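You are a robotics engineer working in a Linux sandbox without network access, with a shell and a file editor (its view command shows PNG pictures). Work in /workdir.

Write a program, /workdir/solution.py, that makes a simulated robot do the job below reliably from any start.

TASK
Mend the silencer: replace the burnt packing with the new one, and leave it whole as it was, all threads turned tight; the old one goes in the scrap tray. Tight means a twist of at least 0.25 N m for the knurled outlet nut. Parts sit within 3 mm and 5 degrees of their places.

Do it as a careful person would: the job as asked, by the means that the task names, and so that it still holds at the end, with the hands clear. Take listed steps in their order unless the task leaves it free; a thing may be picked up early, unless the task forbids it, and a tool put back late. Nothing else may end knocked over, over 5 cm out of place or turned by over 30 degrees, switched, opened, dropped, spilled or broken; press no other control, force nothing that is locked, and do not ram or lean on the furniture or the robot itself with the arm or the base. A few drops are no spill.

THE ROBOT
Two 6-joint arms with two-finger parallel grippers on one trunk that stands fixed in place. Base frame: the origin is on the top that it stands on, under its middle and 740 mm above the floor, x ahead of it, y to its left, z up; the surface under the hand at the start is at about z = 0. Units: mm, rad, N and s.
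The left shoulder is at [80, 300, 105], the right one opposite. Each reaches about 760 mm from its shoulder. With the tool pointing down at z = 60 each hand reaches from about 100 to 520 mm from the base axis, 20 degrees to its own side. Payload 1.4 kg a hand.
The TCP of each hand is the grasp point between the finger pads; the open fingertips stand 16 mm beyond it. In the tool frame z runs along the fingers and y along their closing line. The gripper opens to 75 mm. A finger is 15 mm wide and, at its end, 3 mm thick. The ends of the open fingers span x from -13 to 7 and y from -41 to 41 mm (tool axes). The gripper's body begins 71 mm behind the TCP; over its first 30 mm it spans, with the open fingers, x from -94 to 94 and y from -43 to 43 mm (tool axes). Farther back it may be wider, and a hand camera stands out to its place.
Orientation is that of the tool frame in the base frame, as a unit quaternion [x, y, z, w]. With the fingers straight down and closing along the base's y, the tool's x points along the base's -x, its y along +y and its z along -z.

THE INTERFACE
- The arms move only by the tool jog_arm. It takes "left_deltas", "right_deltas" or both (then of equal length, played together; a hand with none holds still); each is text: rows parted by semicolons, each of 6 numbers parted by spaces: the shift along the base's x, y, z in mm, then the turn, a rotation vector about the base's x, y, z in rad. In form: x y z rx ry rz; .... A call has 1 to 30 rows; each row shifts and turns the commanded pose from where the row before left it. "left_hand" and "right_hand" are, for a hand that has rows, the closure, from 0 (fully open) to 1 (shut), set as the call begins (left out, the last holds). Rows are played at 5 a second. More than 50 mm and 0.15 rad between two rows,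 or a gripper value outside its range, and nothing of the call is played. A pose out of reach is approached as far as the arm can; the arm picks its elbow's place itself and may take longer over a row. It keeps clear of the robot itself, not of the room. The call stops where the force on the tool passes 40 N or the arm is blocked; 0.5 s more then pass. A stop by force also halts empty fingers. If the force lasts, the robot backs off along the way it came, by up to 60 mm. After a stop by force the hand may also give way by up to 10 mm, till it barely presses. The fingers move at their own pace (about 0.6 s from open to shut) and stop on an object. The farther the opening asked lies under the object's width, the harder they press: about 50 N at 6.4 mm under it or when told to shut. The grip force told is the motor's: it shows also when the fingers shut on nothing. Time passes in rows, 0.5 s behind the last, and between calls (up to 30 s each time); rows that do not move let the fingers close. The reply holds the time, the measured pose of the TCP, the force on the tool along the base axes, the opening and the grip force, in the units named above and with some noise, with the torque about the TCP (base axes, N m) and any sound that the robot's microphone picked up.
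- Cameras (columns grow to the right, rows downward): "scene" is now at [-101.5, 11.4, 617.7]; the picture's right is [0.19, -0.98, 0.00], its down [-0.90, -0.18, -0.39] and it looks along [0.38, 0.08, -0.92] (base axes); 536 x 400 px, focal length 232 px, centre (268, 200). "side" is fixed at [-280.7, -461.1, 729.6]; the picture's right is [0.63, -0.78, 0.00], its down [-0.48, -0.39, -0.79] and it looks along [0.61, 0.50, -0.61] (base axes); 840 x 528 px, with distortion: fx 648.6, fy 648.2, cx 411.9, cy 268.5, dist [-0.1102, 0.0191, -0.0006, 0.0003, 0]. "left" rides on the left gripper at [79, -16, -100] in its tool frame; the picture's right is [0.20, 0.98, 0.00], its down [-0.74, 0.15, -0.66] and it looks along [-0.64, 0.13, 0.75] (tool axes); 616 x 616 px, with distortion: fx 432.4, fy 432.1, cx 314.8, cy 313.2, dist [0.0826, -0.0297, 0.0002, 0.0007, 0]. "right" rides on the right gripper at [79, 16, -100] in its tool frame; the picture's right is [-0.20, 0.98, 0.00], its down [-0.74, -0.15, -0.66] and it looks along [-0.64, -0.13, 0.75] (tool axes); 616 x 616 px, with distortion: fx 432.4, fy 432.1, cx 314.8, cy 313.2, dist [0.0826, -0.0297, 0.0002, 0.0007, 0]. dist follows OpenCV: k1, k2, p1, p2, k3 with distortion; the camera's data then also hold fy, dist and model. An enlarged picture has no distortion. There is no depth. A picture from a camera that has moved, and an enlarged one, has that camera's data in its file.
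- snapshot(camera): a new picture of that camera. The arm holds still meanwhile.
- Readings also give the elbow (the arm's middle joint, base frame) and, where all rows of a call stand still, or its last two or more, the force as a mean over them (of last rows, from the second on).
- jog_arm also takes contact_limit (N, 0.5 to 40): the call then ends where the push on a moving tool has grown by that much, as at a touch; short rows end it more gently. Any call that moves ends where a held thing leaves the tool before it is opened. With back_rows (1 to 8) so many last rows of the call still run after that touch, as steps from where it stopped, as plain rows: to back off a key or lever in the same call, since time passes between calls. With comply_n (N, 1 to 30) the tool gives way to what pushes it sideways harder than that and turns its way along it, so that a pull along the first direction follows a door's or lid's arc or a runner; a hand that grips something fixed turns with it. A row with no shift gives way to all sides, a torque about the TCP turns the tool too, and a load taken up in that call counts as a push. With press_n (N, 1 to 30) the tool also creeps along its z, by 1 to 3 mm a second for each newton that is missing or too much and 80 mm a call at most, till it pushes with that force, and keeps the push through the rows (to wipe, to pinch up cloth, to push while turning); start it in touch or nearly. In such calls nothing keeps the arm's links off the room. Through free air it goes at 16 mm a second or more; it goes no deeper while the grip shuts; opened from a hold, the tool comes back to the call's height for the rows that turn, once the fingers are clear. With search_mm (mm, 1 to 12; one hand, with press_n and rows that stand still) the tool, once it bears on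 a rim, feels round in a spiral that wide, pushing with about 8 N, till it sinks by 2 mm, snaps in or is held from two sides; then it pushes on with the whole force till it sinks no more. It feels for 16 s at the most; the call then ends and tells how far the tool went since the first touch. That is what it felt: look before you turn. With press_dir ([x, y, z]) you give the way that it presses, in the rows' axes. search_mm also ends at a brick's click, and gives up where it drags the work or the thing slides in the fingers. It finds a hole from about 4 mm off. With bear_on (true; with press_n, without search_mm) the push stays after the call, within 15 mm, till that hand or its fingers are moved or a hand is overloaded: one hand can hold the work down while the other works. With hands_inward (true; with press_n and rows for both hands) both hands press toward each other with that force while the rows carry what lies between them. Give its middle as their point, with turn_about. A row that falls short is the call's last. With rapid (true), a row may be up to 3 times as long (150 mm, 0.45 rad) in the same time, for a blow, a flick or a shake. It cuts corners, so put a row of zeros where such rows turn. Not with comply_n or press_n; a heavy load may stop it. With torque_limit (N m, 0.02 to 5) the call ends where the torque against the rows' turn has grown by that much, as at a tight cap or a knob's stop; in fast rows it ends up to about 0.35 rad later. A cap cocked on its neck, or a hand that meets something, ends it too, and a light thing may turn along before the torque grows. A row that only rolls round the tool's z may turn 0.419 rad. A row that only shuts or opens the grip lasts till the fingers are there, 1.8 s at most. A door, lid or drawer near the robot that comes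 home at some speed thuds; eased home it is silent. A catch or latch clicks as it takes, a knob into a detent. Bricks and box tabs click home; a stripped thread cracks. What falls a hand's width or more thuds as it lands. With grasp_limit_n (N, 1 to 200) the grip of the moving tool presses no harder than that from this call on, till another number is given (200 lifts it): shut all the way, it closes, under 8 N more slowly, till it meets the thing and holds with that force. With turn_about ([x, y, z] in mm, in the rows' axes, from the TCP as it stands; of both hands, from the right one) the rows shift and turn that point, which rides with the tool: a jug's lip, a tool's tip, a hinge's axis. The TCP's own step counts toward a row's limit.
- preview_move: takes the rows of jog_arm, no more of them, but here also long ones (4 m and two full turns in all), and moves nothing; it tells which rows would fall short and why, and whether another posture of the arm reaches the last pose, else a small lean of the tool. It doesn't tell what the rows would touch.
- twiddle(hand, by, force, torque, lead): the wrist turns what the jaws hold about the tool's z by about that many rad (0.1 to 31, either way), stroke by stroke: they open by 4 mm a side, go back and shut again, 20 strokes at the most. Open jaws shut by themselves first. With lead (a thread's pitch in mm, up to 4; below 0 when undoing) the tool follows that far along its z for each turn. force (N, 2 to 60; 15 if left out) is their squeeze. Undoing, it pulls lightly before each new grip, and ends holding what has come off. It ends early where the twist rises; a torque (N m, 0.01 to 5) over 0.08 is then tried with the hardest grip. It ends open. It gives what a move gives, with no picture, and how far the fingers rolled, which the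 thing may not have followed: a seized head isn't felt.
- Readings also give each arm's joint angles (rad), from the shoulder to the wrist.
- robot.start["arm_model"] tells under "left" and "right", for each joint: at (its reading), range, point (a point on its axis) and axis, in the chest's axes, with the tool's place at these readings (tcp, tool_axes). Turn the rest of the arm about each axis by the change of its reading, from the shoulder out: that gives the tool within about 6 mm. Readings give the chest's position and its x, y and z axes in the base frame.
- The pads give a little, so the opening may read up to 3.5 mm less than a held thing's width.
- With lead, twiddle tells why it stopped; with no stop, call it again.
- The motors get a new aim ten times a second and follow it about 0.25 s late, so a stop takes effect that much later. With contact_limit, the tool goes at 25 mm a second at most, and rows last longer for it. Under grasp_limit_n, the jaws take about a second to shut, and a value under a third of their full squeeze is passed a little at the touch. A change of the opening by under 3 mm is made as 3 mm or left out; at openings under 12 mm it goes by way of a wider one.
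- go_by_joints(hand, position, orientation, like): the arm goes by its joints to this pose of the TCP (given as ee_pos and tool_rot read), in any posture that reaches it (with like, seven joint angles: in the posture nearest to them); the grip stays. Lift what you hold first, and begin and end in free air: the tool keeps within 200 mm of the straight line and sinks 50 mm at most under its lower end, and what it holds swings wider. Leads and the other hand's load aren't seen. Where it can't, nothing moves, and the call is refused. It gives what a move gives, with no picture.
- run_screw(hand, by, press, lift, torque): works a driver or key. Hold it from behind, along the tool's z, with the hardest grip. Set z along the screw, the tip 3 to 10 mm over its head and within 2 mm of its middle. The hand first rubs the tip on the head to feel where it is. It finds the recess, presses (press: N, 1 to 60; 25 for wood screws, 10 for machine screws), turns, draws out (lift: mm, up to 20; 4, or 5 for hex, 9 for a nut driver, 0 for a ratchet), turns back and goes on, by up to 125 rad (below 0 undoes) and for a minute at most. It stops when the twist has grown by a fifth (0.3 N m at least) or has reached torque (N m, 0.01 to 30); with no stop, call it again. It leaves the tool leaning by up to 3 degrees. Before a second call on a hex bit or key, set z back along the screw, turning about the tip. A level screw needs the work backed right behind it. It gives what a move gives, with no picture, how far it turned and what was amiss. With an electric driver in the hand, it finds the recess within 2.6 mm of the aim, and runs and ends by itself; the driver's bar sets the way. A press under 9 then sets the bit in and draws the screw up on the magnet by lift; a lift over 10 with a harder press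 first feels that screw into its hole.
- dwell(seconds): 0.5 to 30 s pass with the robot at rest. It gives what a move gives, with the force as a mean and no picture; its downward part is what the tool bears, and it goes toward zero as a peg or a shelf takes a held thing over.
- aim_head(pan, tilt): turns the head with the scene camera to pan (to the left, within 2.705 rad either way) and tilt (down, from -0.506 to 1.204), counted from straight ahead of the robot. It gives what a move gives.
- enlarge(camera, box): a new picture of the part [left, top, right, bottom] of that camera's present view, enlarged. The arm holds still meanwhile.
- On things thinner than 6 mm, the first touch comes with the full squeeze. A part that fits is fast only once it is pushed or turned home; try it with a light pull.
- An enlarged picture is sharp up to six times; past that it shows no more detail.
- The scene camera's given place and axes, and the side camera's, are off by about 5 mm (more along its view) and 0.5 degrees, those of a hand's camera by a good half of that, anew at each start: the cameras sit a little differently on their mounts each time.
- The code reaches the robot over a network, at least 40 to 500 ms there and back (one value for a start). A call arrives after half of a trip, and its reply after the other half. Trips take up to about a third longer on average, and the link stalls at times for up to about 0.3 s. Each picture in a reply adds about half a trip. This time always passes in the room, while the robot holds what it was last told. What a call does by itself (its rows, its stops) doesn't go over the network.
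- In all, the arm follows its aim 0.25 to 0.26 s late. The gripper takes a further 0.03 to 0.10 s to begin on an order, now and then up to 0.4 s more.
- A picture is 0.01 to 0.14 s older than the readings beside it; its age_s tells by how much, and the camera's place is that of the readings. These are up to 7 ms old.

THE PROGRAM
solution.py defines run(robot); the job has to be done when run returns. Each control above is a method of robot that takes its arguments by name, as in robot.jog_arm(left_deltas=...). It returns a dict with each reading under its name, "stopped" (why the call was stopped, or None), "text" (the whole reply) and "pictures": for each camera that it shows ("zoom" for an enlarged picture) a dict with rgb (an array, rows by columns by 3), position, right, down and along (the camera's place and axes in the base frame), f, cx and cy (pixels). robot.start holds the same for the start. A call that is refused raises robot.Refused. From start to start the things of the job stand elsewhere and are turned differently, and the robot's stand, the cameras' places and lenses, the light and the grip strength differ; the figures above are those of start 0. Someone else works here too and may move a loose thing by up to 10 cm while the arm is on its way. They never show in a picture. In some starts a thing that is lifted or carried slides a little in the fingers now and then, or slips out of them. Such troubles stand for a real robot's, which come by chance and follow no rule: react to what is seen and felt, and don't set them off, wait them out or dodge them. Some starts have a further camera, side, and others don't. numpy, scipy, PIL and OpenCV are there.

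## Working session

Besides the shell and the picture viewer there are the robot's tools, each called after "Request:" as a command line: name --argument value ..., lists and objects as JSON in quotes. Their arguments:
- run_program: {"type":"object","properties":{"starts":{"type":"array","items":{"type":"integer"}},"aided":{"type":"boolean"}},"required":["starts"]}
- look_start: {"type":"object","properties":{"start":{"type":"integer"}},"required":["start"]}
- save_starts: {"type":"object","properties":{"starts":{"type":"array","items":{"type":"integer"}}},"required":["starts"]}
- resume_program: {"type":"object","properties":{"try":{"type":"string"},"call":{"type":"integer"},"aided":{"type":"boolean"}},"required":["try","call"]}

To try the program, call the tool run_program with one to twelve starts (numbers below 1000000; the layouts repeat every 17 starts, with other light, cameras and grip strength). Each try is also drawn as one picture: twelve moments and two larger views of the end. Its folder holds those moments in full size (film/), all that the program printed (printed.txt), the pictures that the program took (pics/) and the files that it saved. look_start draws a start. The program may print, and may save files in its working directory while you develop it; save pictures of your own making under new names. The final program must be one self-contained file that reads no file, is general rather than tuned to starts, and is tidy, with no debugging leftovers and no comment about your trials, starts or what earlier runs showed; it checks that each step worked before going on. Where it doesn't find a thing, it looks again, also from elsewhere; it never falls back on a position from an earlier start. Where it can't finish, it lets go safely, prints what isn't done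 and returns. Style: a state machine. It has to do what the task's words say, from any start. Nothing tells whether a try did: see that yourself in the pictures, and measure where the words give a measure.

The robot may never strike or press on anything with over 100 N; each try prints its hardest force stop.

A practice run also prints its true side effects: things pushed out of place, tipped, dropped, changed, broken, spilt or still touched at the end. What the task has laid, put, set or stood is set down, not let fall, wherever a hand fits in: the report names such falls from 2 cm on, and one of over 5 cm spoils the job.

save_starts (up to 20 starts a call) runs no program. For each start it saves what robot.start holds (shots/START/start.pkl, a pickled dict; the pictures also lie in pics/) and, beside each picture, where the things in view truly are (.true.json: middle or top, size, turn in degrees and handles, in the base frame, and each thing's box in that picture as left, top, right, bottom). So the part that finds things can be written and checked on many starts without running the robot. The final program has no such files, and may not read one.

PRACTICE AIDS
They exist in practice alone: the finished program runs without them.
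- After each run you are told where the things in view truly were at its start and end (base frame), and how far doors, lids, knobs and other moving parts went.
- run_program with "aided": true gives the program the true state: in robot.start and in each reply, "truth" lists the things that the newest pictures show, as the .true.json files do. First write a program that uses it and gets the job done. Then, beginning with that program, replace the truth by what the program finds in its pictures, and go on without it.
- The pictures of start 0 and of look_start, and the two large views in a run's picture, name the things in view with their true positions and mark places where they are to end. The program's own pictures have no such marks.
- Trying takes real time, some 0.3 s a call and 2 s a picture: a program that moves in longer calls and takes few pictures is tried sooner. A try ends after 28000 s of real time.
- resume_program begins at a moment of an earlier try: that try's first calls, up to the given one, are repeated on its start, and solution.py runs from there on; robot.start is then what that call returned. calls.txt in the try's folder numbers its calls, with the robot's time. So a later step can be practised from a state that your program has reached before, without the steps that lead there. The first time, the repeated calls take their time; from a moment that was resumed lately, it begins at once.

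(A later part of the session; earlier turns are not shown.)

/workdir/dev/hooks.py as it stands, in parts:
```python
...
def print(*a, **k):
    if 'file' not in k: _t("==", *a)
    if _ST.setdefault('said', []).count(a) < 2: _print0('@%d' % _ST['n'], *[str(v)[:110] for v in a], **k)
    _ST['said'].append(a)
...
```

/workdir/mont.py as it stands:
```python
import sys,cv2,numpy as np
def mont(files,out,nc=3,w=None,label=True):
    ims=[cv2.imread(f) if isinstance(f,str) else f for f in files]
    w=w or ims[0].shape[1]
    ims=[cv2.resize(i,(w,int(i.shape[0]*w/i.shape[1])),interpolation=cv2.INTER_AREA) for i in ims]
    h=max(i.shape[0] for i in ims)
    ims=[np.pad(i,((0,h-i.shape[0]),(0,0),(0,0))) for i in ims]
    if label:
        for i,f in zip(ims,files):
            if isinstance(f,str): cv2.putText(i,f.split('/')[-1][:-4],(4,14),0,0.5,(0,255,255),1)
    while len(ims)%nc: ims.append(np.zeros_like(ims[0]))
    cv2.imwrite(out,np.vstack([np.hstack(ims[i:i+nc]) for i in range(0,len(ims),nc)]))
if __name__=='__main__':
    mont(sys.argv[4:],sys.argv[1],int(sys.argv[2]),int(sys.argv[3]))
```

Request:
run_program --starts '[100,101,102,103,104,105,106,107,108,109,110,111]'

```text
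start 100: the program ran to its end; ended at 1002 s after 437 calls; force stops 0; side effects: none; picture: runs/032_start100/film.png
truly, at the start (base frame, mm): new packing middle [410.0, -169.0, 25.0], turned -64.0 degrees; silencer can middle [290.0, -50.0, 59.0], turned -90.0 degrees; silencer end cap middle [290.0, -50.0, 106.0], turned -90.0 degrees; knurled outlet nut middle [290.0, -50.0, 124.0], turned -90.0 degrees; scrap tray top [300.0, 210.0, 4.0], turned -90.0 degrees; leaflet middle [549.0, 301.0, 133.0], turned -88.0 degrees; scrap tray middle [300.0, 210.0, 18.0], turned -90.0 degrees; spray can middle [710.0, 550.0, 105.0], turned -114.0 degrees
truly, at the end (base frame, mm): new packing middle [290.0, -50.0, 59.0], turned -69.0 degrees; silencer can middle [291.0, -50.0, 59.0], turned -101.0 degrees; silencer end cap middle [290.0, -50.0, 106.0], turned -101.0 degrees; knurled outlet nut middle [290.0, -50.0, 124.0], turned -58.0 degrees; burnt packing middle [306.0, 207.0, 39.0], turned -19.0 degrees; scrap tray top [300.0, 210.0, 4.0], turned -90.0 degrees; scrap tray middle [300.0, 210.0, 18.0], turned -90.0 degrees; leaflet middle [549.0, 301.0, 133.0], turned -88.0 degrees
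The silencer is mended.

start 101: the program ran to its end; ended at 810 s after 383 calls; force stops 0; side effects: none; picture: runs/032_start101/film.png
truly, at the start (base frame, mm): new packing middle [303.0, -245.0, 25.0], turned -111.0 degrees; silencer can middle [240.0, -100.0, 59.0], turned -90.0 degrees; silencer end cap middle [240.0, -100.0, 106.0], turned -90.0 degrees; knurled outlet nut middle [240.0, -100.0, 124.0], turned -90.0 degrees; scrap tray top [250.0, 160.0, 4.0], turned -90.0 degrees; leaflet middle [555.0, 177.0, 133.0], turned -92.0 degrees; scrap tray middle [250.0, 160.0, 18.0], turned -90.0 degrees; spray can middle [660.0, 500.0, 105.0], turned -114.0 degrees
truly, at the end (base frame, mm): new packing middle [240.0, -100.0, 59.0], turned -80.0 degrees; silencer can middle [240.0, -99.0, 59.0], turned -88.0 degrees; silencer end cap middle [240.0, -100.0, 106.0], turned -88.0 degrees; knurled outlet nut middle [240.0, -100.0, 125.0], turned -35.0 degrees; burnt packing middle [252.0, 166.0, 39.0], turned -67.0 degrees; scrap tray top [250.0, 160.0, 4.0], turned -90.0 degrees; scrap tray middle [250.0, 160.0, 18.0], turned -90.0 degrees
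The silencer is mended.

start 102: the program ran to its end; ended at 770 s after 434 calls; force stops 0; side effects: none; picture: runs/032_start102/film.png
truly, at the start (base frame, mm): new packing middle [254.0, -203.0, 25.0], turned -119.0 degrees; silencer can middle [240.0, 0.0, 59.0], turned -90.0 degrees; silencer end cap middle [240.0, 0.0, 106.0], turned -90.0 degrees; knurled outlet nut middle [240.0, 0.0, 124.0], turned -90.0 degrees; scrap tray top [250.0, 260.0, 4.0], turned -90.0 degrees; leaflet middle [506.0, 165.0, 133.0], turned -99.0 degrees; scrap tray middle [250.0, 260.0, 18.0], turned -90.0 degrees; anti-seize tin middle [660.0, -580.0, 35.0], turned -67.0 degrees; spray can middle [660.0, 600.0, 105.0], turned -114.0 degrees
truly, at the end (base frame, mm): new packing middle [240.0, 1.0, 59.0], turned -122.0 degrees; silencer can middle [240.0, 1.0, 59.0], turned -90.0 degrees; silencer end cap middle [240.0, 0.0, 106.0], turned -91.0 degrees; knurled outlet nut middle [240.0, 0.0, 124.0], turned -98.0 degrees; burnt packing middle [256.0, 259.0, 39.0], turned -11.0 degrees; scrap tray top [250.0, 260.0, 4.0], turned -90.0 degrees; scrap tray middle [250.0, 260.0, 18.0], turned -90.0 degrees
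Setback: the left arm stopped: stopped in row 24 (left hand): the held thing left the tool; the commanded pose is now the measured one.
The silencer is mended.

start 103: the program ran to its end; ended at 700 s after 396 calls; force stops 0; side effects: none; picture: runs/032_start103/film.png
truly, at the start (base frame, mm): new packing middle [155.0, -100.0, 25.0], turned 71.0 degrees; silencer can middle [290.0, -150.0, 59.0], turned -90.0 degrees; silencer end cap middle [290.0, -150.0, 106.0], turned -90.0 degrees; knurled outlet nut middle [290.0, -150.0, 124.0], turned -90.0 degrees; scrap tray top [300.0, 110.0, 4.0], turned -90.0 degrees; leaflet middle [551.0, 157.0, 133.0], turned -94.0 degrees; scrap tray middle [300.0, 110.0, 18.0], turned -90.0 degrees; spray can middle [710.0, 450.0, 105.0], turned -114.0 degrees
truly, at the end (base frame, mm): new packing middle [290.0, -150.0, 59.0], turned -166.0 degrees; silencer can middle [291.0, -149.0, 59.0], turned -90.0 degrees; silencer end cap middle [290.0, -149.0, 106.0], turned -90.0 degrees; knurled outlet nut middle [290.0, -150.0, 124.0], turned -134.0 degrees; burnt packing middle [301.0, 110.0, 39.0], turned -66.0 degrees; scrap tray top [300.0, 110.0, 4.0], turned -90.0 degrees; scrap tray middle [300.0, 110.0, 18.0], turned -90.0 degrees
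The silencer is mended.

start 104: the program ran to its end; ended at 935 s after 407 calls; force stops 0; side effects: none; picture: runs/032_start104/film.png
truly, at the start (base frame, mm): new packing middle [258.0, -215.0, 25.0], turned -13.0 degrees; silencer can middle [290.0, -50.0, 59.0], turned -90.0 degrees; silencer end cap middle [290.0, -50.0, 106.0], turned -90.0 degrees; knurled outlet nut middle [290.0, -50.0, 124.0], turned -90.0 degrees; scrap tray top [300.0, 210.0, 4.0], turned -90.0 degrees; scrap tray middle [300.0, 210.0, 18.0], turned -90.0 degrees; leaflet middle [612.0, 174.0, 133.0], turned -107.0 degrees; spray can middle [710.0, 550.0, 105.0], turned -114.0 degrees
truly, at the end (base frame, mm): new packing middle [290.0, -49.0, 59.0], turned -130.0 degrees; silencer can middle [291.0, -49.0, 59.0], turned -90.0 degrees; silencer end cap middle [290.0, -49.0, 106.0], turned -91.0 degrees; knurled outlet nut middle [290.0, -50.0, 124.0], turned -109.0 degrees; burnt packing middle [306.0, 209.0, 39.0], turned -31.0 degrees; scrap tray top [300.0, 210.0, 4.0], turned -90.0 degrees; scrap tray middle [300.0, 210.0, 18.0], turned -90.0 degrees
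The silencer is mended.

start 105: the program ran to its end; ended at 785 s after 408 calls; force stops 0; side effects: none; picture: runs/032_start105/film.png
truly, at the start (base frame, mm): new packing middle [275.0, -351.0, 25.0], turned 140.0 degrees; silencer can middle [240.0, -100.0, 59.0], turned -90.0 degrees; silencer end cap middle [240.0, -100.0, 106.0], turned -90.0 degrees; knurled outlet nut middle [240.0, -100.0, 124.0], turned -90.0 degrees; scrap tray top [250.0, 160.0, 4.0], turned -90.0 degrees; scrap tray middle [250.0, 160.0, 18.0], turned -90.0 degrees; leaflet middle [490.0, 77.0, 133.0], turned -98.0 degrees; spray can middle [660.0, 500.0, 105.0], turned -114.0 degrees
truly, at the end (base frame, mm): 
The silencer is mended.

start 106: the program ran to its end; ended at 848 s after 422 calls; force stops 0; side effects: none; picture: runs/032_start106/film.png
truly, at the start (base frame, mm): new packing middle [98.0, -140.0, 25.0], turned -20.0 degrees; silencer can middle [290.0, -100.0, 59.0], turned -90.0 degrees; silencer end cap middle [290.0, -100.0, 106.0], turned -90.0 degrees; knurled outlet nut middle [290.0, -100.0, 124.0], turned -90.0 degrees; scrap tray top [300.0, 160.0, 4.0], turned -90.0 degrees; scrap tray middle [300.0, 160.0, 18.0], turned -90.0 degrees; leaflet middle [565.0, 17.0, 133.0], turned -72.0 degrees; spray can middle [710.0, 500.0, 105.0], turned -114.0 degrees
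truly, at the end (base frame, mm): new packing middle [290.0, -99.0, 59.0], turned -133.0 degrees; silencer can middle [291.0, -99.0, 59.0], turned -88.0 degrees; silencer end cap middle [290.0, -100.0, 106.0], turned -88.0 degrees; knurled outlet nut middle [290.0, -100.0, 124.0], turned -35.0 degrees; burnt packing middle [303.0, 158.0, 39.0], turned -58.0 degrees; scrap tray top [300.0, 160.0, 4.0], turned -90.0 degrees; scrap tray middle [300.0, 160.0, 18.0], turned -90.0 degrees
The silencer is mended.

start 107: the program ran to its end; ended at 907 s after 418 calls; force stops 0; side effects: none; picture: runs/032_start107/film.png
truly, at the start (base frame, mm): new packing middle [164.0, -139.0, 25.0], turned 92.0 degrees; silencer can middle [290.0, -50.0, 59.0], turned -90.0 degrees; silencer end cap middle [290.0, -50.0, 106.0], turned -90.0 degrees; knurled outlet nut middle [290.0, -50.0, 124.0], turned -90.0 degrees; scrap tray top [300.0, 210.0, 4.0], turned -90.0 degrees; scrap tray middle [300.0, 210.0, 18.0], turned -90.0 degrees; leaflet middle [584.0, 66.0, 133.0], turned -96.0 degrees; spray can middle [710.0, 550.0, 105.0], turned -114.0 degrees
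truly, at the end (base frame, mm): new packing middle [290.0, -49.0, 59.0], turned -75.0 degrees; silencer can middle [290.0, -49.0, 59.0], turned -91.0 degrees; silencer end cap middle [290.0, -49.0, 106.0], turned -92.0 degrees; knurled outlet nut middle [290.0, -50.0, 125.0], turned -37.0 degrees; burnt packing middle [312.0, 205.0, 39.0], turned -41.0 degrees; scrap tray top [300.0, 210.0, 4.0], turned -90.0 degrees; scrap tray middle [300.0, 210.0, 18.0], turned -90.0 degrees
The silencer is mended.

start 108: the program ran to its end; ended at 766 s after 425 calls; force stops 0; side effects: none; picture: runs/032_start108/film.png
truly, at the start (base frame, mm): new packing middle [328.0, -145.0, 25.0], turned -117.0 degrees; silencer can middle [290.0, 50.0, 59.0], turned -90.0 degrees; silencer end cap middle [290.0, 50.0, 106.0], turned -90.0 degrees; knurled outlet nut middle [290.0, 50.0, 124.0], turned -90.0 degrees; scrap tray top [300.0, 310.0, 4.0], turned -90.0 degrees; scrap tray middle [300.0, 310.0, 18.0], turned -90.0 degrees; leaflet middle [634.0, 276.0, 133.0], turned -102.0 degrees; anti-seize tin middle [710.0, -530.0, 35.0], turned -67.0 degrees
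truly, at the end (base frame, mm): new packing middle [289.0, 49.0, 59.0], turned -122.0 degrees; silencer can middle [290.0, 49.0, 59.0], turned -85.0 degrees; silencer end cap middle [290.0, 50.0, 106.0], turned -83.0 degrees; knurled outlet nut middle [290.0, 50.0, 125.0], turned -17.0 degrees; burnt packing middle [310.0, 310.0, 39.0], turned -22.0 degrees; scrap tray top [300.0, 310.0, 4.0], turned -90.0 degrees; scrap tray middle [300.0, 310.0, 18.0], turned -90.0 degrees
The silencer is mended.

start 109: the program ran to its end; ended at 919 s after 414 calls; force stops 0; side effects: none; picture: runs/032_start109/film.png
truly, at the start (base frame, mm): new packing middle [323.0, -244.0, 25.0], turned 19.0 degrees; silencer can middle [290.0, -100.0, 59.0], turned -90.0 degrees; silencer end cap middle [290.0, -100.0, 106.0], turned -90.0 degrees; knurled outlet nut middle [290.0, -100.0, 124.0], turned -90.0 degrees; scrap tray top [300.0, 160.0, 4.0], turned -90.0 degrees; scrap tray middle [300.0, 160.0, 18.0], turned -90.0 degrees; leaflet middle [568.0, 97.0, 133.0], turned -109.0 degrees; spray can middle [710.0, 500.0, 105.0], turned -114.0 degrees
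truly, at the end (base frame, mm): new packing middle [290.0, -99.0, 59.0], turned -134.0 degrees; silencer can middle [290.0, -99.0, 59.0], turned -90.0 degrees; silencer end cap middle [290.0, -99.0, 106.0], turned -90.0 degrees; knurled outlet nut middle [290.0, -100.0, 124.0], turned -37.0 degrees; burnt packing middle [310.0, 153.0, 39.0], turned -47.0 degrees; scrap tray top [300.0, 160.0, 4.0], turned -90.0 degrees; scrap tray middle [300.0, 160.0, 18.0], turned -90.0 degrees
The silencer is mended.

start 110: the program ran to its end; ended at 806 s after 397 calls; force stops 0; side effects: none; picture: runs/032_start110/film.png
truly, at the start (base frame, mm): new packing middle [251.0, -120.0, 25.0], turned 8.0 degrees; silencer can middle [290.0, 50.0, 59.0], turned -90.0 degrees; silencer end cap middle [290.0, 50.0, 106.0], turned -90.0 degrees; knurled outlet nut middle [290.0, 50.0, 124.0], turned -90.0 degrees; scrap tray top [300.0, 310.0, 4.0], turned -90.0 degrees; scrap tray middle [300.0, 310.0, 18.0], turned -90.0 degrees; leaflet middle [575.0, 235.0, 133.0], turned -104.0 degrees; anti-seize tin middle [710.0, -530.0, 35.0], turned -67.0 degrees
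truly, at the end (base frame, mm): new packing middle [289.0, 50.0, 59.0], turned 70.0 degrees; silencer can middle [290.0, 51.0, 59.0], turned -88.0 degrees; silencer end cap middle [290.0, 50.0, 106.0], turned -87.0 degrees; knurled outlet nut middle [290.0, 50.0, 125.0], turned -67.0 degrees; burnt packing middle [308.0, 309.0, 39.0], turned -24.0 degrees; scrap tray top [300.0, 310.0, 4.0], turned -90.0 degrees; scrap tray middle [300.0, 310.0, 18.0], turned -90.0 degrees
The silencer is mended.

start 111: the program ran to its end; ended at 808 s after 421 calls; force stops 0; side effects: none; picture: runs/032_start111/film.png
truly, at the start (base frame, mm): new packing middle [149.0, -213.0, 25.0], turned 7.0 degrees; silencer can middle [290.0, -50.0, 59.0], turned -90.0 degrees; silencer end cap middle [290.0, -50.0, 106.0], turned -90.0 degrees; knurled outlet nut middle [290.0, -50.0, 124.0], turned -90.0 degrees; scrap tray top [300.0, 210.0, 4.0], turned -90.0 degrees; scrap tray middle [300.0, 210.0, 18.0], turned -90.0 degrees; leaflet middle [581.0, 194.0, 133.0], turned -87.0 degrees; spray can middle [710.0, 550.0, 105.0], turned -114.0 degrees
truly, at the end (base frame, mm): 
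The silencer is mended.
```

```bash
cd /workdir && cmp solution.py dev/solution_032.txt && echo same; ls runs/032_start105 runs/032_start105/film; ls runs/032_start105/pics | tail -14; grep -n "left the tool" runs/032_start102/calls.txt | cut -c1-200
```

```text
same
runs/032_start105:
calls.txt
film
film.png
pics
printed.txt
solution.py

runs/032_start105/film:
00_0s.png
01_22s.png
02_71s.png
03_108s.png
04_162s.png
05_208s.png
06_294s.png
07_359s.png
08_486s.png
09_582s.png
10_772s.png
11_785s.png
424_right.json
424_right.png
431_right.json
431_right.png
436_right.json
436_right.png
442_right.json
442_right.png
446_scene.json
446_scene.png
447_zoom.json
447_zoom.png
448_zoom.json
448_zoom.png
```

View /workdir/runs/032_start105/film.png

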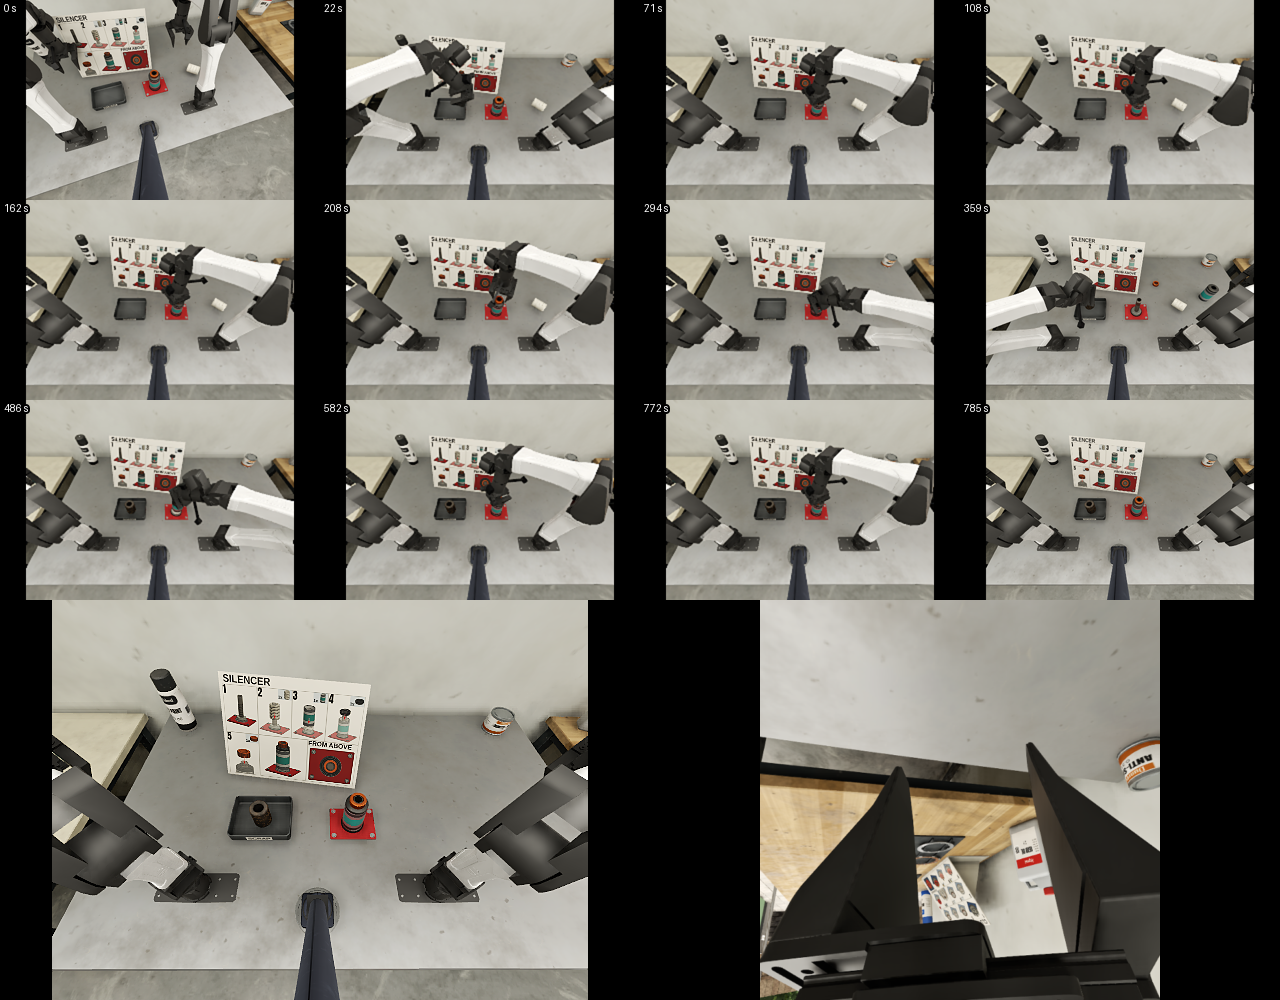

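View /workdir/runs/032_start111/film.png

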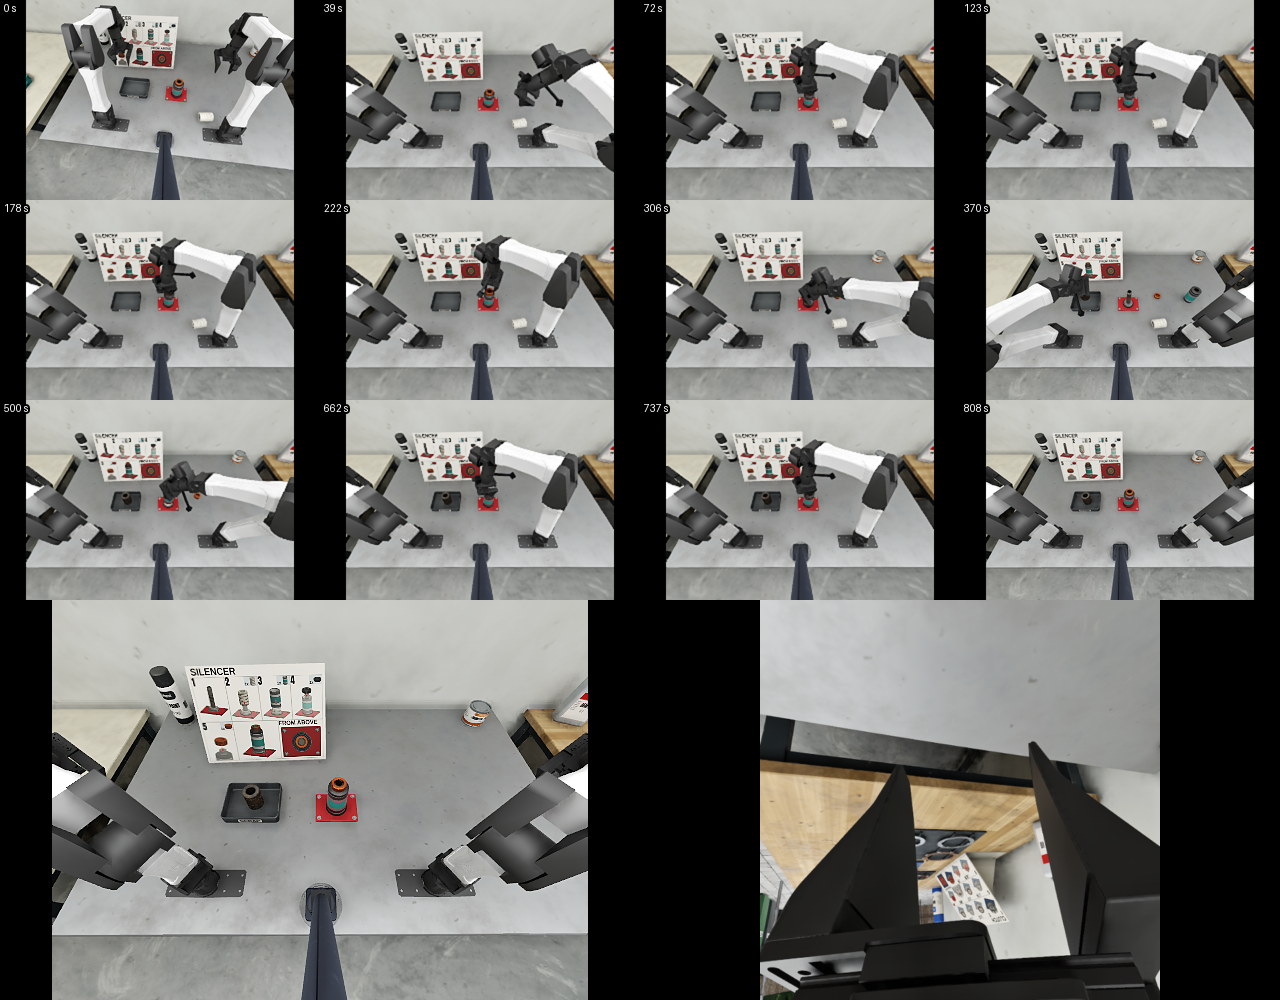

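View /workdir/runs/032_start102/film.png

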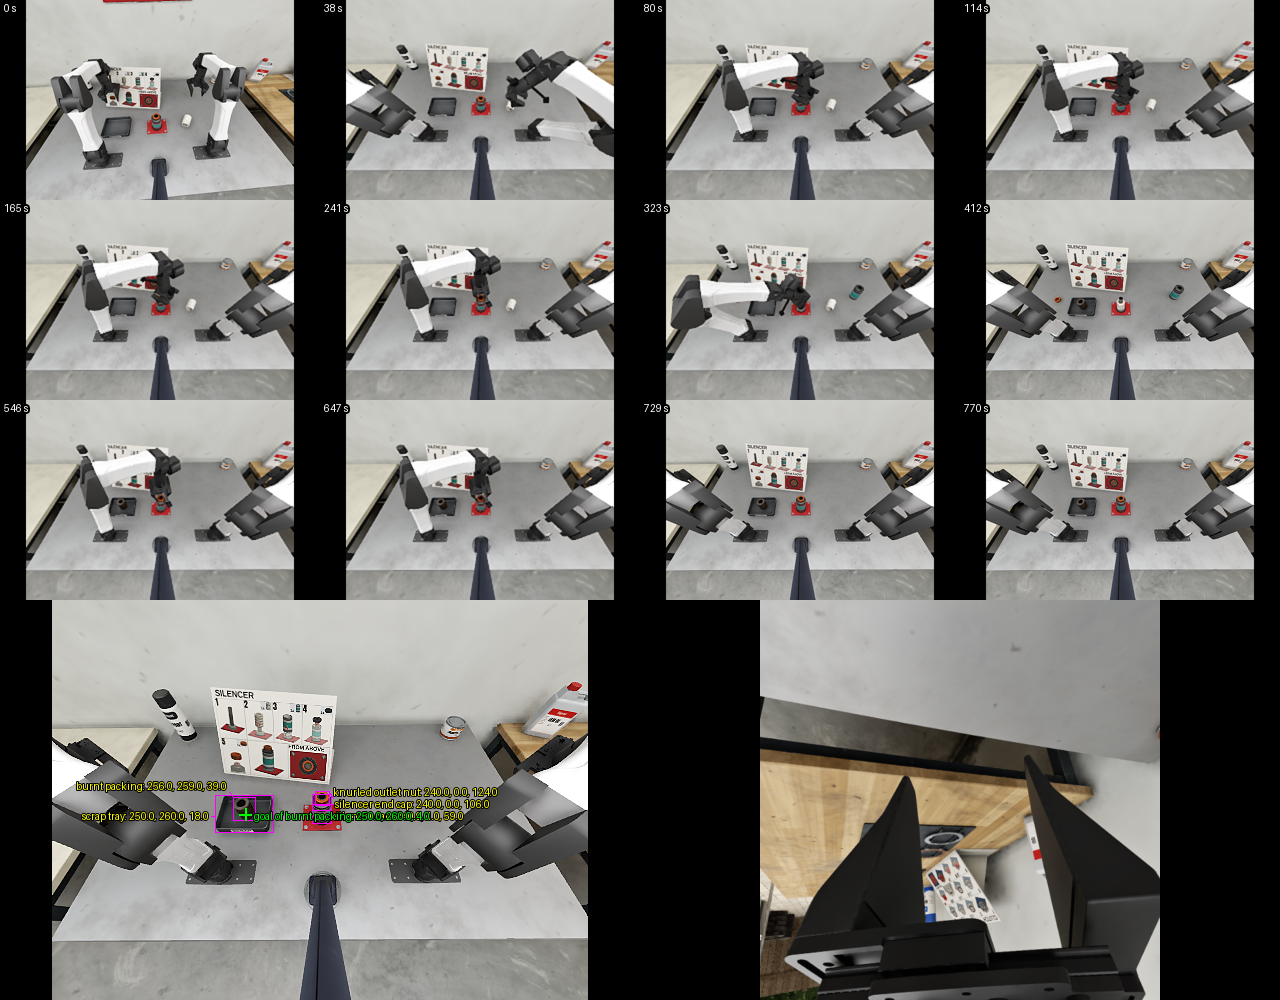

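```bash
cd /workdir && head -c 600 runs/032_start102/calls.txt; echo; grep -n -i "stop\|left the\|held" runs/032_start102/calls.txt | cut -c1-160 | head; ls runs/032_start102/pics/*.png | sed 's/.*\///' | tr '\n' ' '; echo; for s in 105 111; do ls runs/032_start$s/pics/*.png | sed 's/.*\///' | tr '\n' ' '; echo; done
```

```text
1 1.4 s aim_head
2 4.6 s jog_arm
3 7.8 s jog_arm
4 7.9 s snapshot
5 8.4 s enlarge
6 11.0 s enlarge
7 12.3 s enlarge
8 13.7 s snapshot
9 20.4 s jog_arm
10 20.5 s snapshot
11 24.5 s jog_arm
12 24.6 s snapshot
13 28.3 s jog_arm
14 32.3 s jog_arm
15 38.4 s jog_arm
16 38.4 s snapshot
17 41.9 s jog_arm
18 41.9 s snapshot
19 45.7 s jog_arm
20 49.7 s jog_arm
21 50.8 s jog_arm
22 56.2 s jog_arm
23 56.3 s snapshot
24 57.3 s jog_arm
25 57.4 s snapshot
26 58.5 s jog_arm
27 58.6 s snapshot
28 59.8 s jog_arm
29 63.1 s jog_arm
30 64.3 s jog_arm
31 70.5 s jog_arm
32 71.7 s jog_arm
33 72.5 s jog_arm
34 73.4 s 
000_left.png 000_right.png 000_scene.png 000_side.png 005_scene.png 006_zoom.png 007_zoom.png 008_zoom.png 009_scene.png 012_left.png 014_left.png 020_right.png 022_right.png 030_left.png 032_left.png 034_left.png 044_left.png 053_left.png 062_left.png 071_left.png 080_left.png 089_left.png 098_left.png 106_left.png 115_left.png 123_left.png 130_left.png 133_left.png 136_left.png 138_left.png 141_left.png 143_scene.png 144_zoom.png 145_zoom.png 146_zoom.png 147_zoom.png 151_right.png 153_right.png 155_right.png 162_right.png 165_right.png 168_right.png 170_right.png 172_right.png 175_right.png 177_scene.png 178_zoom.png 179_zoom.png 180_zoom.png 181_zoom.png 182_zoom.png 186_left.png 188_left.png 190_left.png 195_left.png 197_left.png 199_left.png 200_scene.png 201_zoom.png 203_left.png 205_left.png 208_left.png 210_scene.png 211_zoom.png 212_zoom.png 213_zoom.png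 214_zoom.png 215_zoom.png 216_zoom.png 221_right.png 223_right.png 225_right.png 231_right.png 233_right.png 236_right.png 239_right.png 242_right.png 244_right.png 246_right.png 248_right.png 251_right.png 253_right.png 257_right.png 259_scene.png 260_zoom.png 261_zoom.png 262_zoom.png 263_zoom.png 264_zoom.png 268_right.png 270_right.png 272_right.png 278_right.png 280_right.png 283_right.png 286_right.png 288_right.png 290_right.png 292_right.png 294_right.png 296_right.png 298_right.png 300_right.png 304_right.png 306_right.png 308_right.png 310_right.png 313_right.png 315_right.png 317_right.png 319_right.png 321_right.png 324_right.png 326_scene.png 327_zoom.png 328_zoom.png 329_zoom.png 330_zoom.png 334_left.png 336_left.png 338_left.png 343_left.png 345_left.png 348_left.png 351_left.png 353_left.png 355_left.png 357_left.png 360_left.png 362_scene.png 363_zoom.png 364_zoom.png 367_left.png 369_left.png 371_left.png 379_left.png 386_left.png 392_left.png 399_left.png 405_left.png 412_left.png 418_left.png 425_left.png 431_left.png 438_left.png 448_scene.png 449_zoom.png 450_zoom.png 453_right.png 455_right.png 457_right.png 465_right.png 470_right.png 475_scene.png 476_zoom.png 477_zoom.png 
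000_left.png 000_right.png 000_scene.png 000_side.png 005_scene.png 006_zoom.png 007_zoom.png 008_zoom.png 009_scene.png 012_left.png 014_left.png 020_right.png 022_right.png 028_right.png 030_right.png 032_right.png 042_right.png 051_right.png 060_right.png 069_right.png 078_right.png 087_right.png 096_right.png 104_right.png 113_right.png 121_right.png 128_right.png 132_right.png 134_right.png 136_right.png 139_right.png 141_scene.png 142_zoom.png 143_zoom.png 144_zoom.png 145_zoom.png 149_right.png 151_right.png 153_right.png 159_right.png 162_right.png 166_right.png 168_right.png 170_right.png 173_right.png 175_scene.png 176_zoom.png 177_zoom.png 178_zoom.png 179_zoom.png 180_zoom.png 184_left.png 186_left.png 188_left.png 195_left.png 197_left.png 199_left.png 200_scene.png 201_zoom.png 203_left.png 205_left.png 208_left.png 210_scene.png 211_zoom.png 212_zoom.png 213_zoom.png 214_zoom.png 215_zoom.png 216_zoom.png 220_right.png 222_right.png 224_right.png 231_right.png 233_right.png 237_right.png 239_right.png 241_right.png 244_right.png 246_right.png 248_right.png 250_right.png 253_right.png 255_scene.png 256_zoom.png 257_zoom.png 258_zoom.png 259_zoom.png 260_zoom.png 264_right.png 266_right.png 268_right.png 273_right.png 275_right.png 279_right.png 281_right.png 283_right.png 285_right.png 287_right.png 289_right.png 291_right.png 293_right.png 295_right.png 297_right.png 299_right.png 301_right.png 304_right.png 306_right.png 308_right.png 310_right.png 312_right.png 314_right.png 317_right.png 319_scene.png 320_zoom.png 321_zoom.png 322_zoom.png 323_zoom.png 327_right.png 330_right.png 332_right.png 337_right.png 339_right.png 341_right.png 343_right.png 346_right.png 348_right.png 350_right.png 353_right.png 355_scene.png 356_zoom.png 357_zoom.png 360_right.png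 362_right.png 364_right.png 372_right.png 379_right.png 385_right.png 392_right.png 398_right.png 405_right.png 411_right.png 418_right.png 424_right.png 431_right.png 436_right.png 442_right.png 446_scene.png 447_zoom.png 448_zoom.png 
000_left.png 000_right.png 000_scene.png 000_side.png 005_scene.png 006_zoom.png 007_zoom.png 008_zoom.png 009_scene.png 012_left.png 014_left.png 019_right.png 021_right.png 027_right.png 029_right.png 031_right.png 041_right.png 050_right.png 059_right.png 068_right.png 077_right.png 086_right.png 095_right.png 103_right.png 112_right.png 120_right.png 128_right.png 135_right.png 139_right.png 142_right.png 144_right.png 147_right.png 150_scene.png 151_zoom.png 152_zoom.png 153_zoom.png 154_zoom.png 158_right.png 161_right.png 163_right.png 169_right.png 172_right.png 175_right.png 177_right.png 179_right.png 182_right.png 184_scene.png 185_zoom.png 186_zoom.png 187_zoom.png 188_zoom.png 189_zoom.png 193_left.png 195_left.png 197_left.png 203_left.png 205_left.png 207_left.png 208_scene.png 209_zoom.png 211_left.png 213_left.png 216_left.png 218_scene.png 219_zoom.png 220_zoom.png 221_zoom.png 222_zoom.png 223_zoom.png 224_zoom.png 229_right.png 231_right.png 234_right.png 240_right.png 242_right.png 245_right.png 247_right.png 249_right.png 251_right.png 254_right.png 256_right.png 258_right.png 261_right.png 263_scene.png 264_zoom.png 265_zoom.png 266_zoom.png 267_zoom.png 268_zoom.png 272_right.png 274_right.png 276_right.png 281_right.png 283_right.png 286_right.png 288_right.png 290_right.png 292_right.png 294_right.png 296_right.png 298_right.png 301_right.png 303_right.png 306_right.png 308_right.png 310_right.png 313_right.png 315_right.png 317_right.png 320_right.png 322_right.png 324_right.png 327_right.png 329_scene.png 330_zoom.png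 331_zoom.png 332_zoom.png 333_zoom.png 337_right.png 339_right.png 341_right.png 346_right.png 348_right.png 350_right.png 352_right.png 354_right.png 357_right.png 359_right.png 362_right.png 364_scene.png 365_zoom.png 366_zoom.png 369_right.png 371_right.png 373_right.png 381_right.png 388_right.png 394_right.png 401_right.png 407_right.png 414_right.png 420_right.png 427_right.png 433_right.png 440_right.png 446_right.png 452_right.png 457_right.png 461_scene.png 462_zoom.png 463_zoom.png 
```

```bash
cd /workdir && sed -n '392,436p' runs/032_start102/calls.txt | tr '\n' ';'; echo; P=runs/032_start102/pics; A=runs/032_start105/pics; B=runs/032_start111/pics; python3 mont.py view/a.png 4 380 $P/431_left.png $P/438_left.png $P/457_right.png $P/470_right.png $A/255_scene.png $A/253_right.png $A/317_right.png $A/442_right.png $B/263_scene.png $B/261_right.png $B/327_right.png $B/457_right.png && echo ok
```

```text
392 680.9 s jog_arm;393 682.1 s jog_arm;394 688.0 s jog_arm;395 694.4 s jog_arm;396 695.4 s jog_arm;397 695.5 s snapshot;398 701.9 s jog_arm;399 703.1 s jog_arm;400 709.8 s jog_arm;401 717.3 s jog_arm;402 718.6 s jog_arm;403 720.4 s jog_arm;404 724.6 s jog_arm;405 728.8 s jog_arm;406 728.8 s snapshot;407 728.9 s enlarge;408 729.2 s enlarge;409 730.8 s jog_arm;410 736.2 s jog_arm;411 736.2 s snapshot;412 737.4 s jog_arm;413 737.5 s snapshot;414 738.6 s jog_arm;415 738.7 s snapshot;416 739.8 s jog_arm;417 740.6 s jog_arm;418 741.4 s jog_arm;419 744.9 s jog_arm;420 746.5 s jog_arm;421 749.7 s jog_arm;422 750.7 s jog_arm;423 750.7 s snapshot;424 751.8 s jog_arm;425 753.4 s jog_arm;426 758.0 s jog_arm;427 759.0 s jog_arm;428 759.2 s snapshot;429 760.6 s jog_arm;430 764.9 s jog_arm;431 769.3 s jog_arm;432 769.4 s snapshot;433 769.5 s enlarge;434 769.7 s enlarge;
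ok
```

View /workdir/view/a.png

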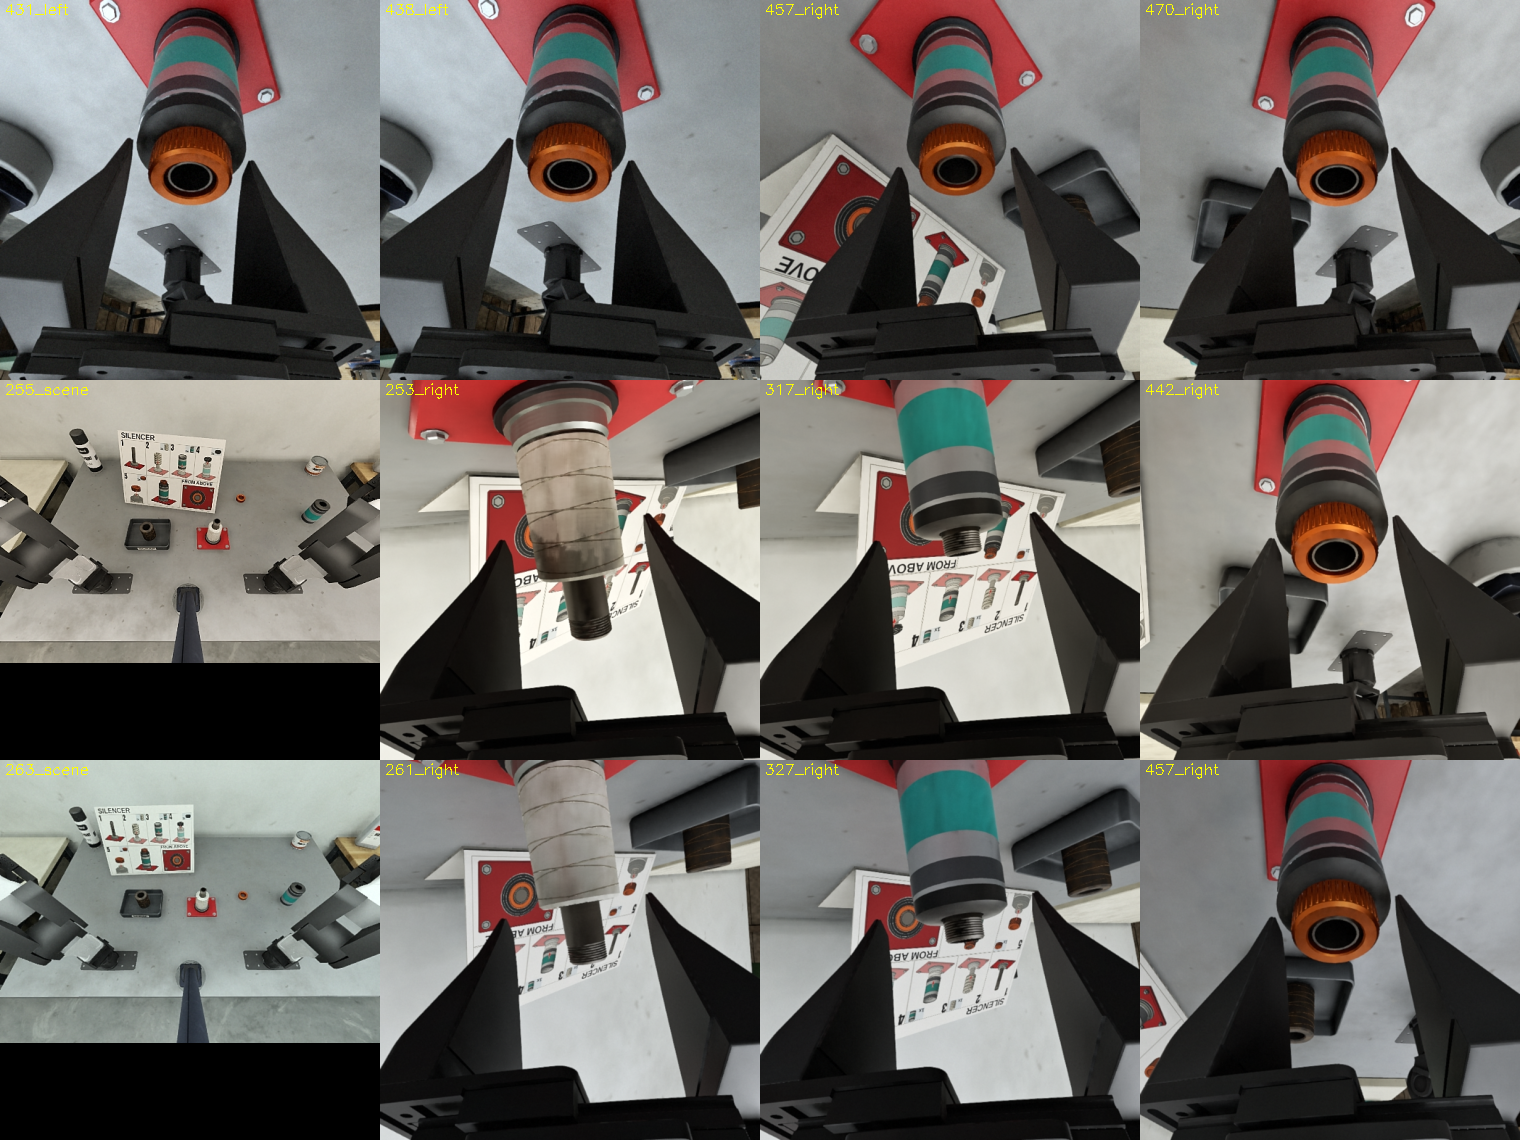

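```bash
cd /workdir && for s in 108 110 101; do echo $s; tail -12 runs/032_start$s/calls.txt | tr '\n' ';'; ls runs/032_start$s/pics/*.png | tail -4 | sed 's/.*\///' | tr '\n' ' '; echo; done
cat > dev/measure.py <<'EOF'
import numpy as np
from scipy.spatial.transform import Rotation as R
def run(robot):
    s = robot.start
    side = min(('left', 'right'), key=lambda k: abs(s[k + '_ee_pos'][1]))
    jog = lambda row, **o: robot.jog_arm(**{side + '_deltas': row}, **o)
    r = jog('0 0 0 0 0 0;0 0 0 0 0 0', grasp_limit_n=60, **{side + '_hand': 1.0})
    r0 = R.from_quat(r[side + '_tool_rot']); T = []
    print(side, 'width', r[side + '_width'], 'grip', r[side + '_gripper_force'])
    for k in range(18):
        z = R.from_quat(r[side + '_tool_rot']).as_matrix()[:, 2]
        r = jog('0 0 0 0 0 0.008', turn_about=[float(v) for v in 10.5 * z])
        T.append((-r[side + '_torque'][2], np.degrees((R.from_quat(r[side + '_tool_rot']) * r0.inv()).as_rotvec()[2])))
    print('with nut', ' '.join('%.2f@%.1f' % t for t in T))
    jog('0 0 0 0 0 0', **{side + '_hand': 0.2}); T = []
    for k in range(8):
        r = jog('0 0 0 0 0 0.008', turn_about=[float(v) for v in 10.5 * z]); T.append(-r[side + '_torque'][2])
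    print('free', ' '.join('%.2f' % t for t in T))
EOF
cp dev/measure.py solution.py
```

```text
108
414 750.8 s jog_arm;415 750.9 s snapshot;416 752.4 s jog_arm;417 754.1 s jog_arm;418 757.9 s jog_arm;419 758.9 s jog_arm;420 759.0 s snapshot;421 760.5 s jog_arm;422 765.2 s jog_arm;423 765.3 s snapshot;424 765.5 s enlarge;425 765.8 s enlarge;465_left.png 468_scene.png 469_zoom.png 470_zoom.png 
110
386 785.5 s jog_arm;387 785.7 s snapshot;388 790.6 s jog_arm;389 792.5 s jog_arm;390 796.6 s jog_arm;391 797.8 s jog_arm;392 798.1 s snapshot;393 799.8 s jog_arm;394 804.4 s jog_arm;395 804.7 s snapshot;396 805.1 s enlarge;397 805.7 s enlarge;434_left.png 437_scene.png 438_zoom.png 439_zoom.png 
101
372 783.4 s snapshot;373 787.5 s jog_arm;374 789.5 s jog_arm;375 795.0 s jog_arm;376 796.1 s jog_arm;377 796.4 s snapshot;378 798.2 s jog_arm;379 803.2 s jog_arm;380 808.4 s jog_arm;381 808.7 s snapshot;382 809.1 s enlarge;383 809.7 s enlarge;422_right.png 427_scene.png 428_zoom.png 429_zoom.png 
```

Request:
resume_program --try "032_start102" --call 427

```text
start 102: the program ran to its end; ended at 781 s after 28 calls; force stops 0; side effects: none; picture: runs/033_start102/film.png
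truly, at the start (base frame, mm): new packing middle [254.0, -203.0, 25.0], turned -119.0 degrees; silencer can middle [240.0, 0.0, 59.0], turned -90.0 degrees; silencer end cap middle [240.0, 0.0, 106.0], turned -90.0 degrees; knurled outlet nut middle [240.0, 0.0, 124.0], turned -90.0 degrees; scrap tray top [250.0, 260.0, 4.0], turned -90.0 degrees; leaflet middle [506.0, 165.0, 133.0], turned -99.0 degrees; scrap tray middle [250.0, 260.0, 18.0], turned -90.0 degrees; anti-seize tin middle [660.0, -580.0, 35.0], turned -67.0 degrees; spray can middle [660.0, 600.0, 105.0], turned -114.0 degrees
truly, at the end (base frame, mm): new packing middle [240.0, 1.0, 59.0], turned -122.0 degrees; silencer can middle [240.0, 1.0, 59.0], turned -89.0 degrees; silencer end cap middle [240.0, 0.0, 106.0], turned -89.0 degrees; knurled outlet nut middle [240.0, 0.0, 124.0], turned -95.0 degrees; burnt packing middle [256.0, 259.0, 39.0], turned -11.0 degrees; scrap tray top [250.0, 260.0, 4.0], turned -90.0 degrees; scrap tray middle [250.0, 260.0, 18.0], turned -90.0 degrees; leaflet middle [506.0, 165.0, 133.0], turned -99.0 degrees
right width 38.9 grip 50.1
with nut 0.09@-0.1 0.11@0.0 0.20@0.0 0.24@0.2 0.27@0.2 0.35@0.3 0.44@0.4 0.45@0.5 0.52@0.8 0.63@0.9 0.64@1.0 0.69@1.5 0.67@1.7 0.75@1.8 0.68@2.6 0.70@3.0 0.70@3.1 0.71@3.7
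free 0.04 -0.04 -0.01 0.03 -0.00 0.04 0.04 0.05
```

```bash
cd /workdir && cp dev/solution_032.txt solution.py
```

```text
(no output)
```

```bash
cd /workdir && cp dev/measure.py solution.py
```

```text
(no output)
```

Request:
resume_program --try "032_start108" --call 419

```text
start 108: the program ran to its end; ended at 783 s after 28 calls; force stops 0; side effects: none; picture: runs/034_start108/film.png
truly, at the start (base frame, mm): new packing middle [328.0, -145.0, 25.0], turned -117.0 degrees; silencer can middle [290.0, 50.0, 59.0], turned -90.0 degrees; silencer end cap middle [290.0, 50.0, 106.0], turned -90.0 degrees; knurled outlet nut middle [290.0, 50.0, 124.0], turned -90.0 degrees; scrap tray top [300.0, 310.0, 4.0], turned -90.0 degrees; scrap tray middle [300.0, 310.0, 18.0], turned -90.0 degrees; leaflet middle [634.0, 276.0, 133.0], turned -102.0 degrees; anti-seize tin middle [710.0, -530.0, 35.0], turned -67.0 degrees
truly, at the end (base frame, mm): new packing middle [289.0, 49.0, 59.0], turned -122.0 degrees; silencer can middle [290.0, 49.0, 59.0], turned -84.0 degrees; silencer end cap middle [290.0, 50.0, 106.0], turned -82.0 degrees; knurled outlet nut middle [290.0, 50.0, 125.0], turned -10.0 degrees; burnt packing middle [310.0, 310.0, 39.0], turned -22.0 degrees; scrap tray top [300.0, 310.0, 4.0], turned -90.0 degrees; scrap tray middle [300.0, 310.0, 18.0], turned -90.0 degrees; leaflet middle [634.0, 276.0, 133.0], turned -102.0 degrees
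left width 38.9 grip 56.3
with nut 0.08@0.0 0.13@0.0 0.12@0.0 0.20@0.1 0.28@0.3 0.38@0.3 0.49@0.4 0.58@0.5 0.52@0.7 0.61@1.1 0.54@1.8 0.38@2.9 0.31@3.7 0.34@4.3 0.23@5.3 0.15@5.9 0.16@6.7 0.07@7.4
free 0.01 0.04 -0.04 0.01 0.03 0.04 -0.00 0.04
```

```bash
cd /workdir && cp dev/solution_032.txt solution.py && cmp solution.py runs/032_start111/solution.py && echo restored
```

```text
restored
```

```bash
cd /workdir && cmp solution.py runs/032_start111/solution.py && echo "final build in place"
```

```text
final build in place
```

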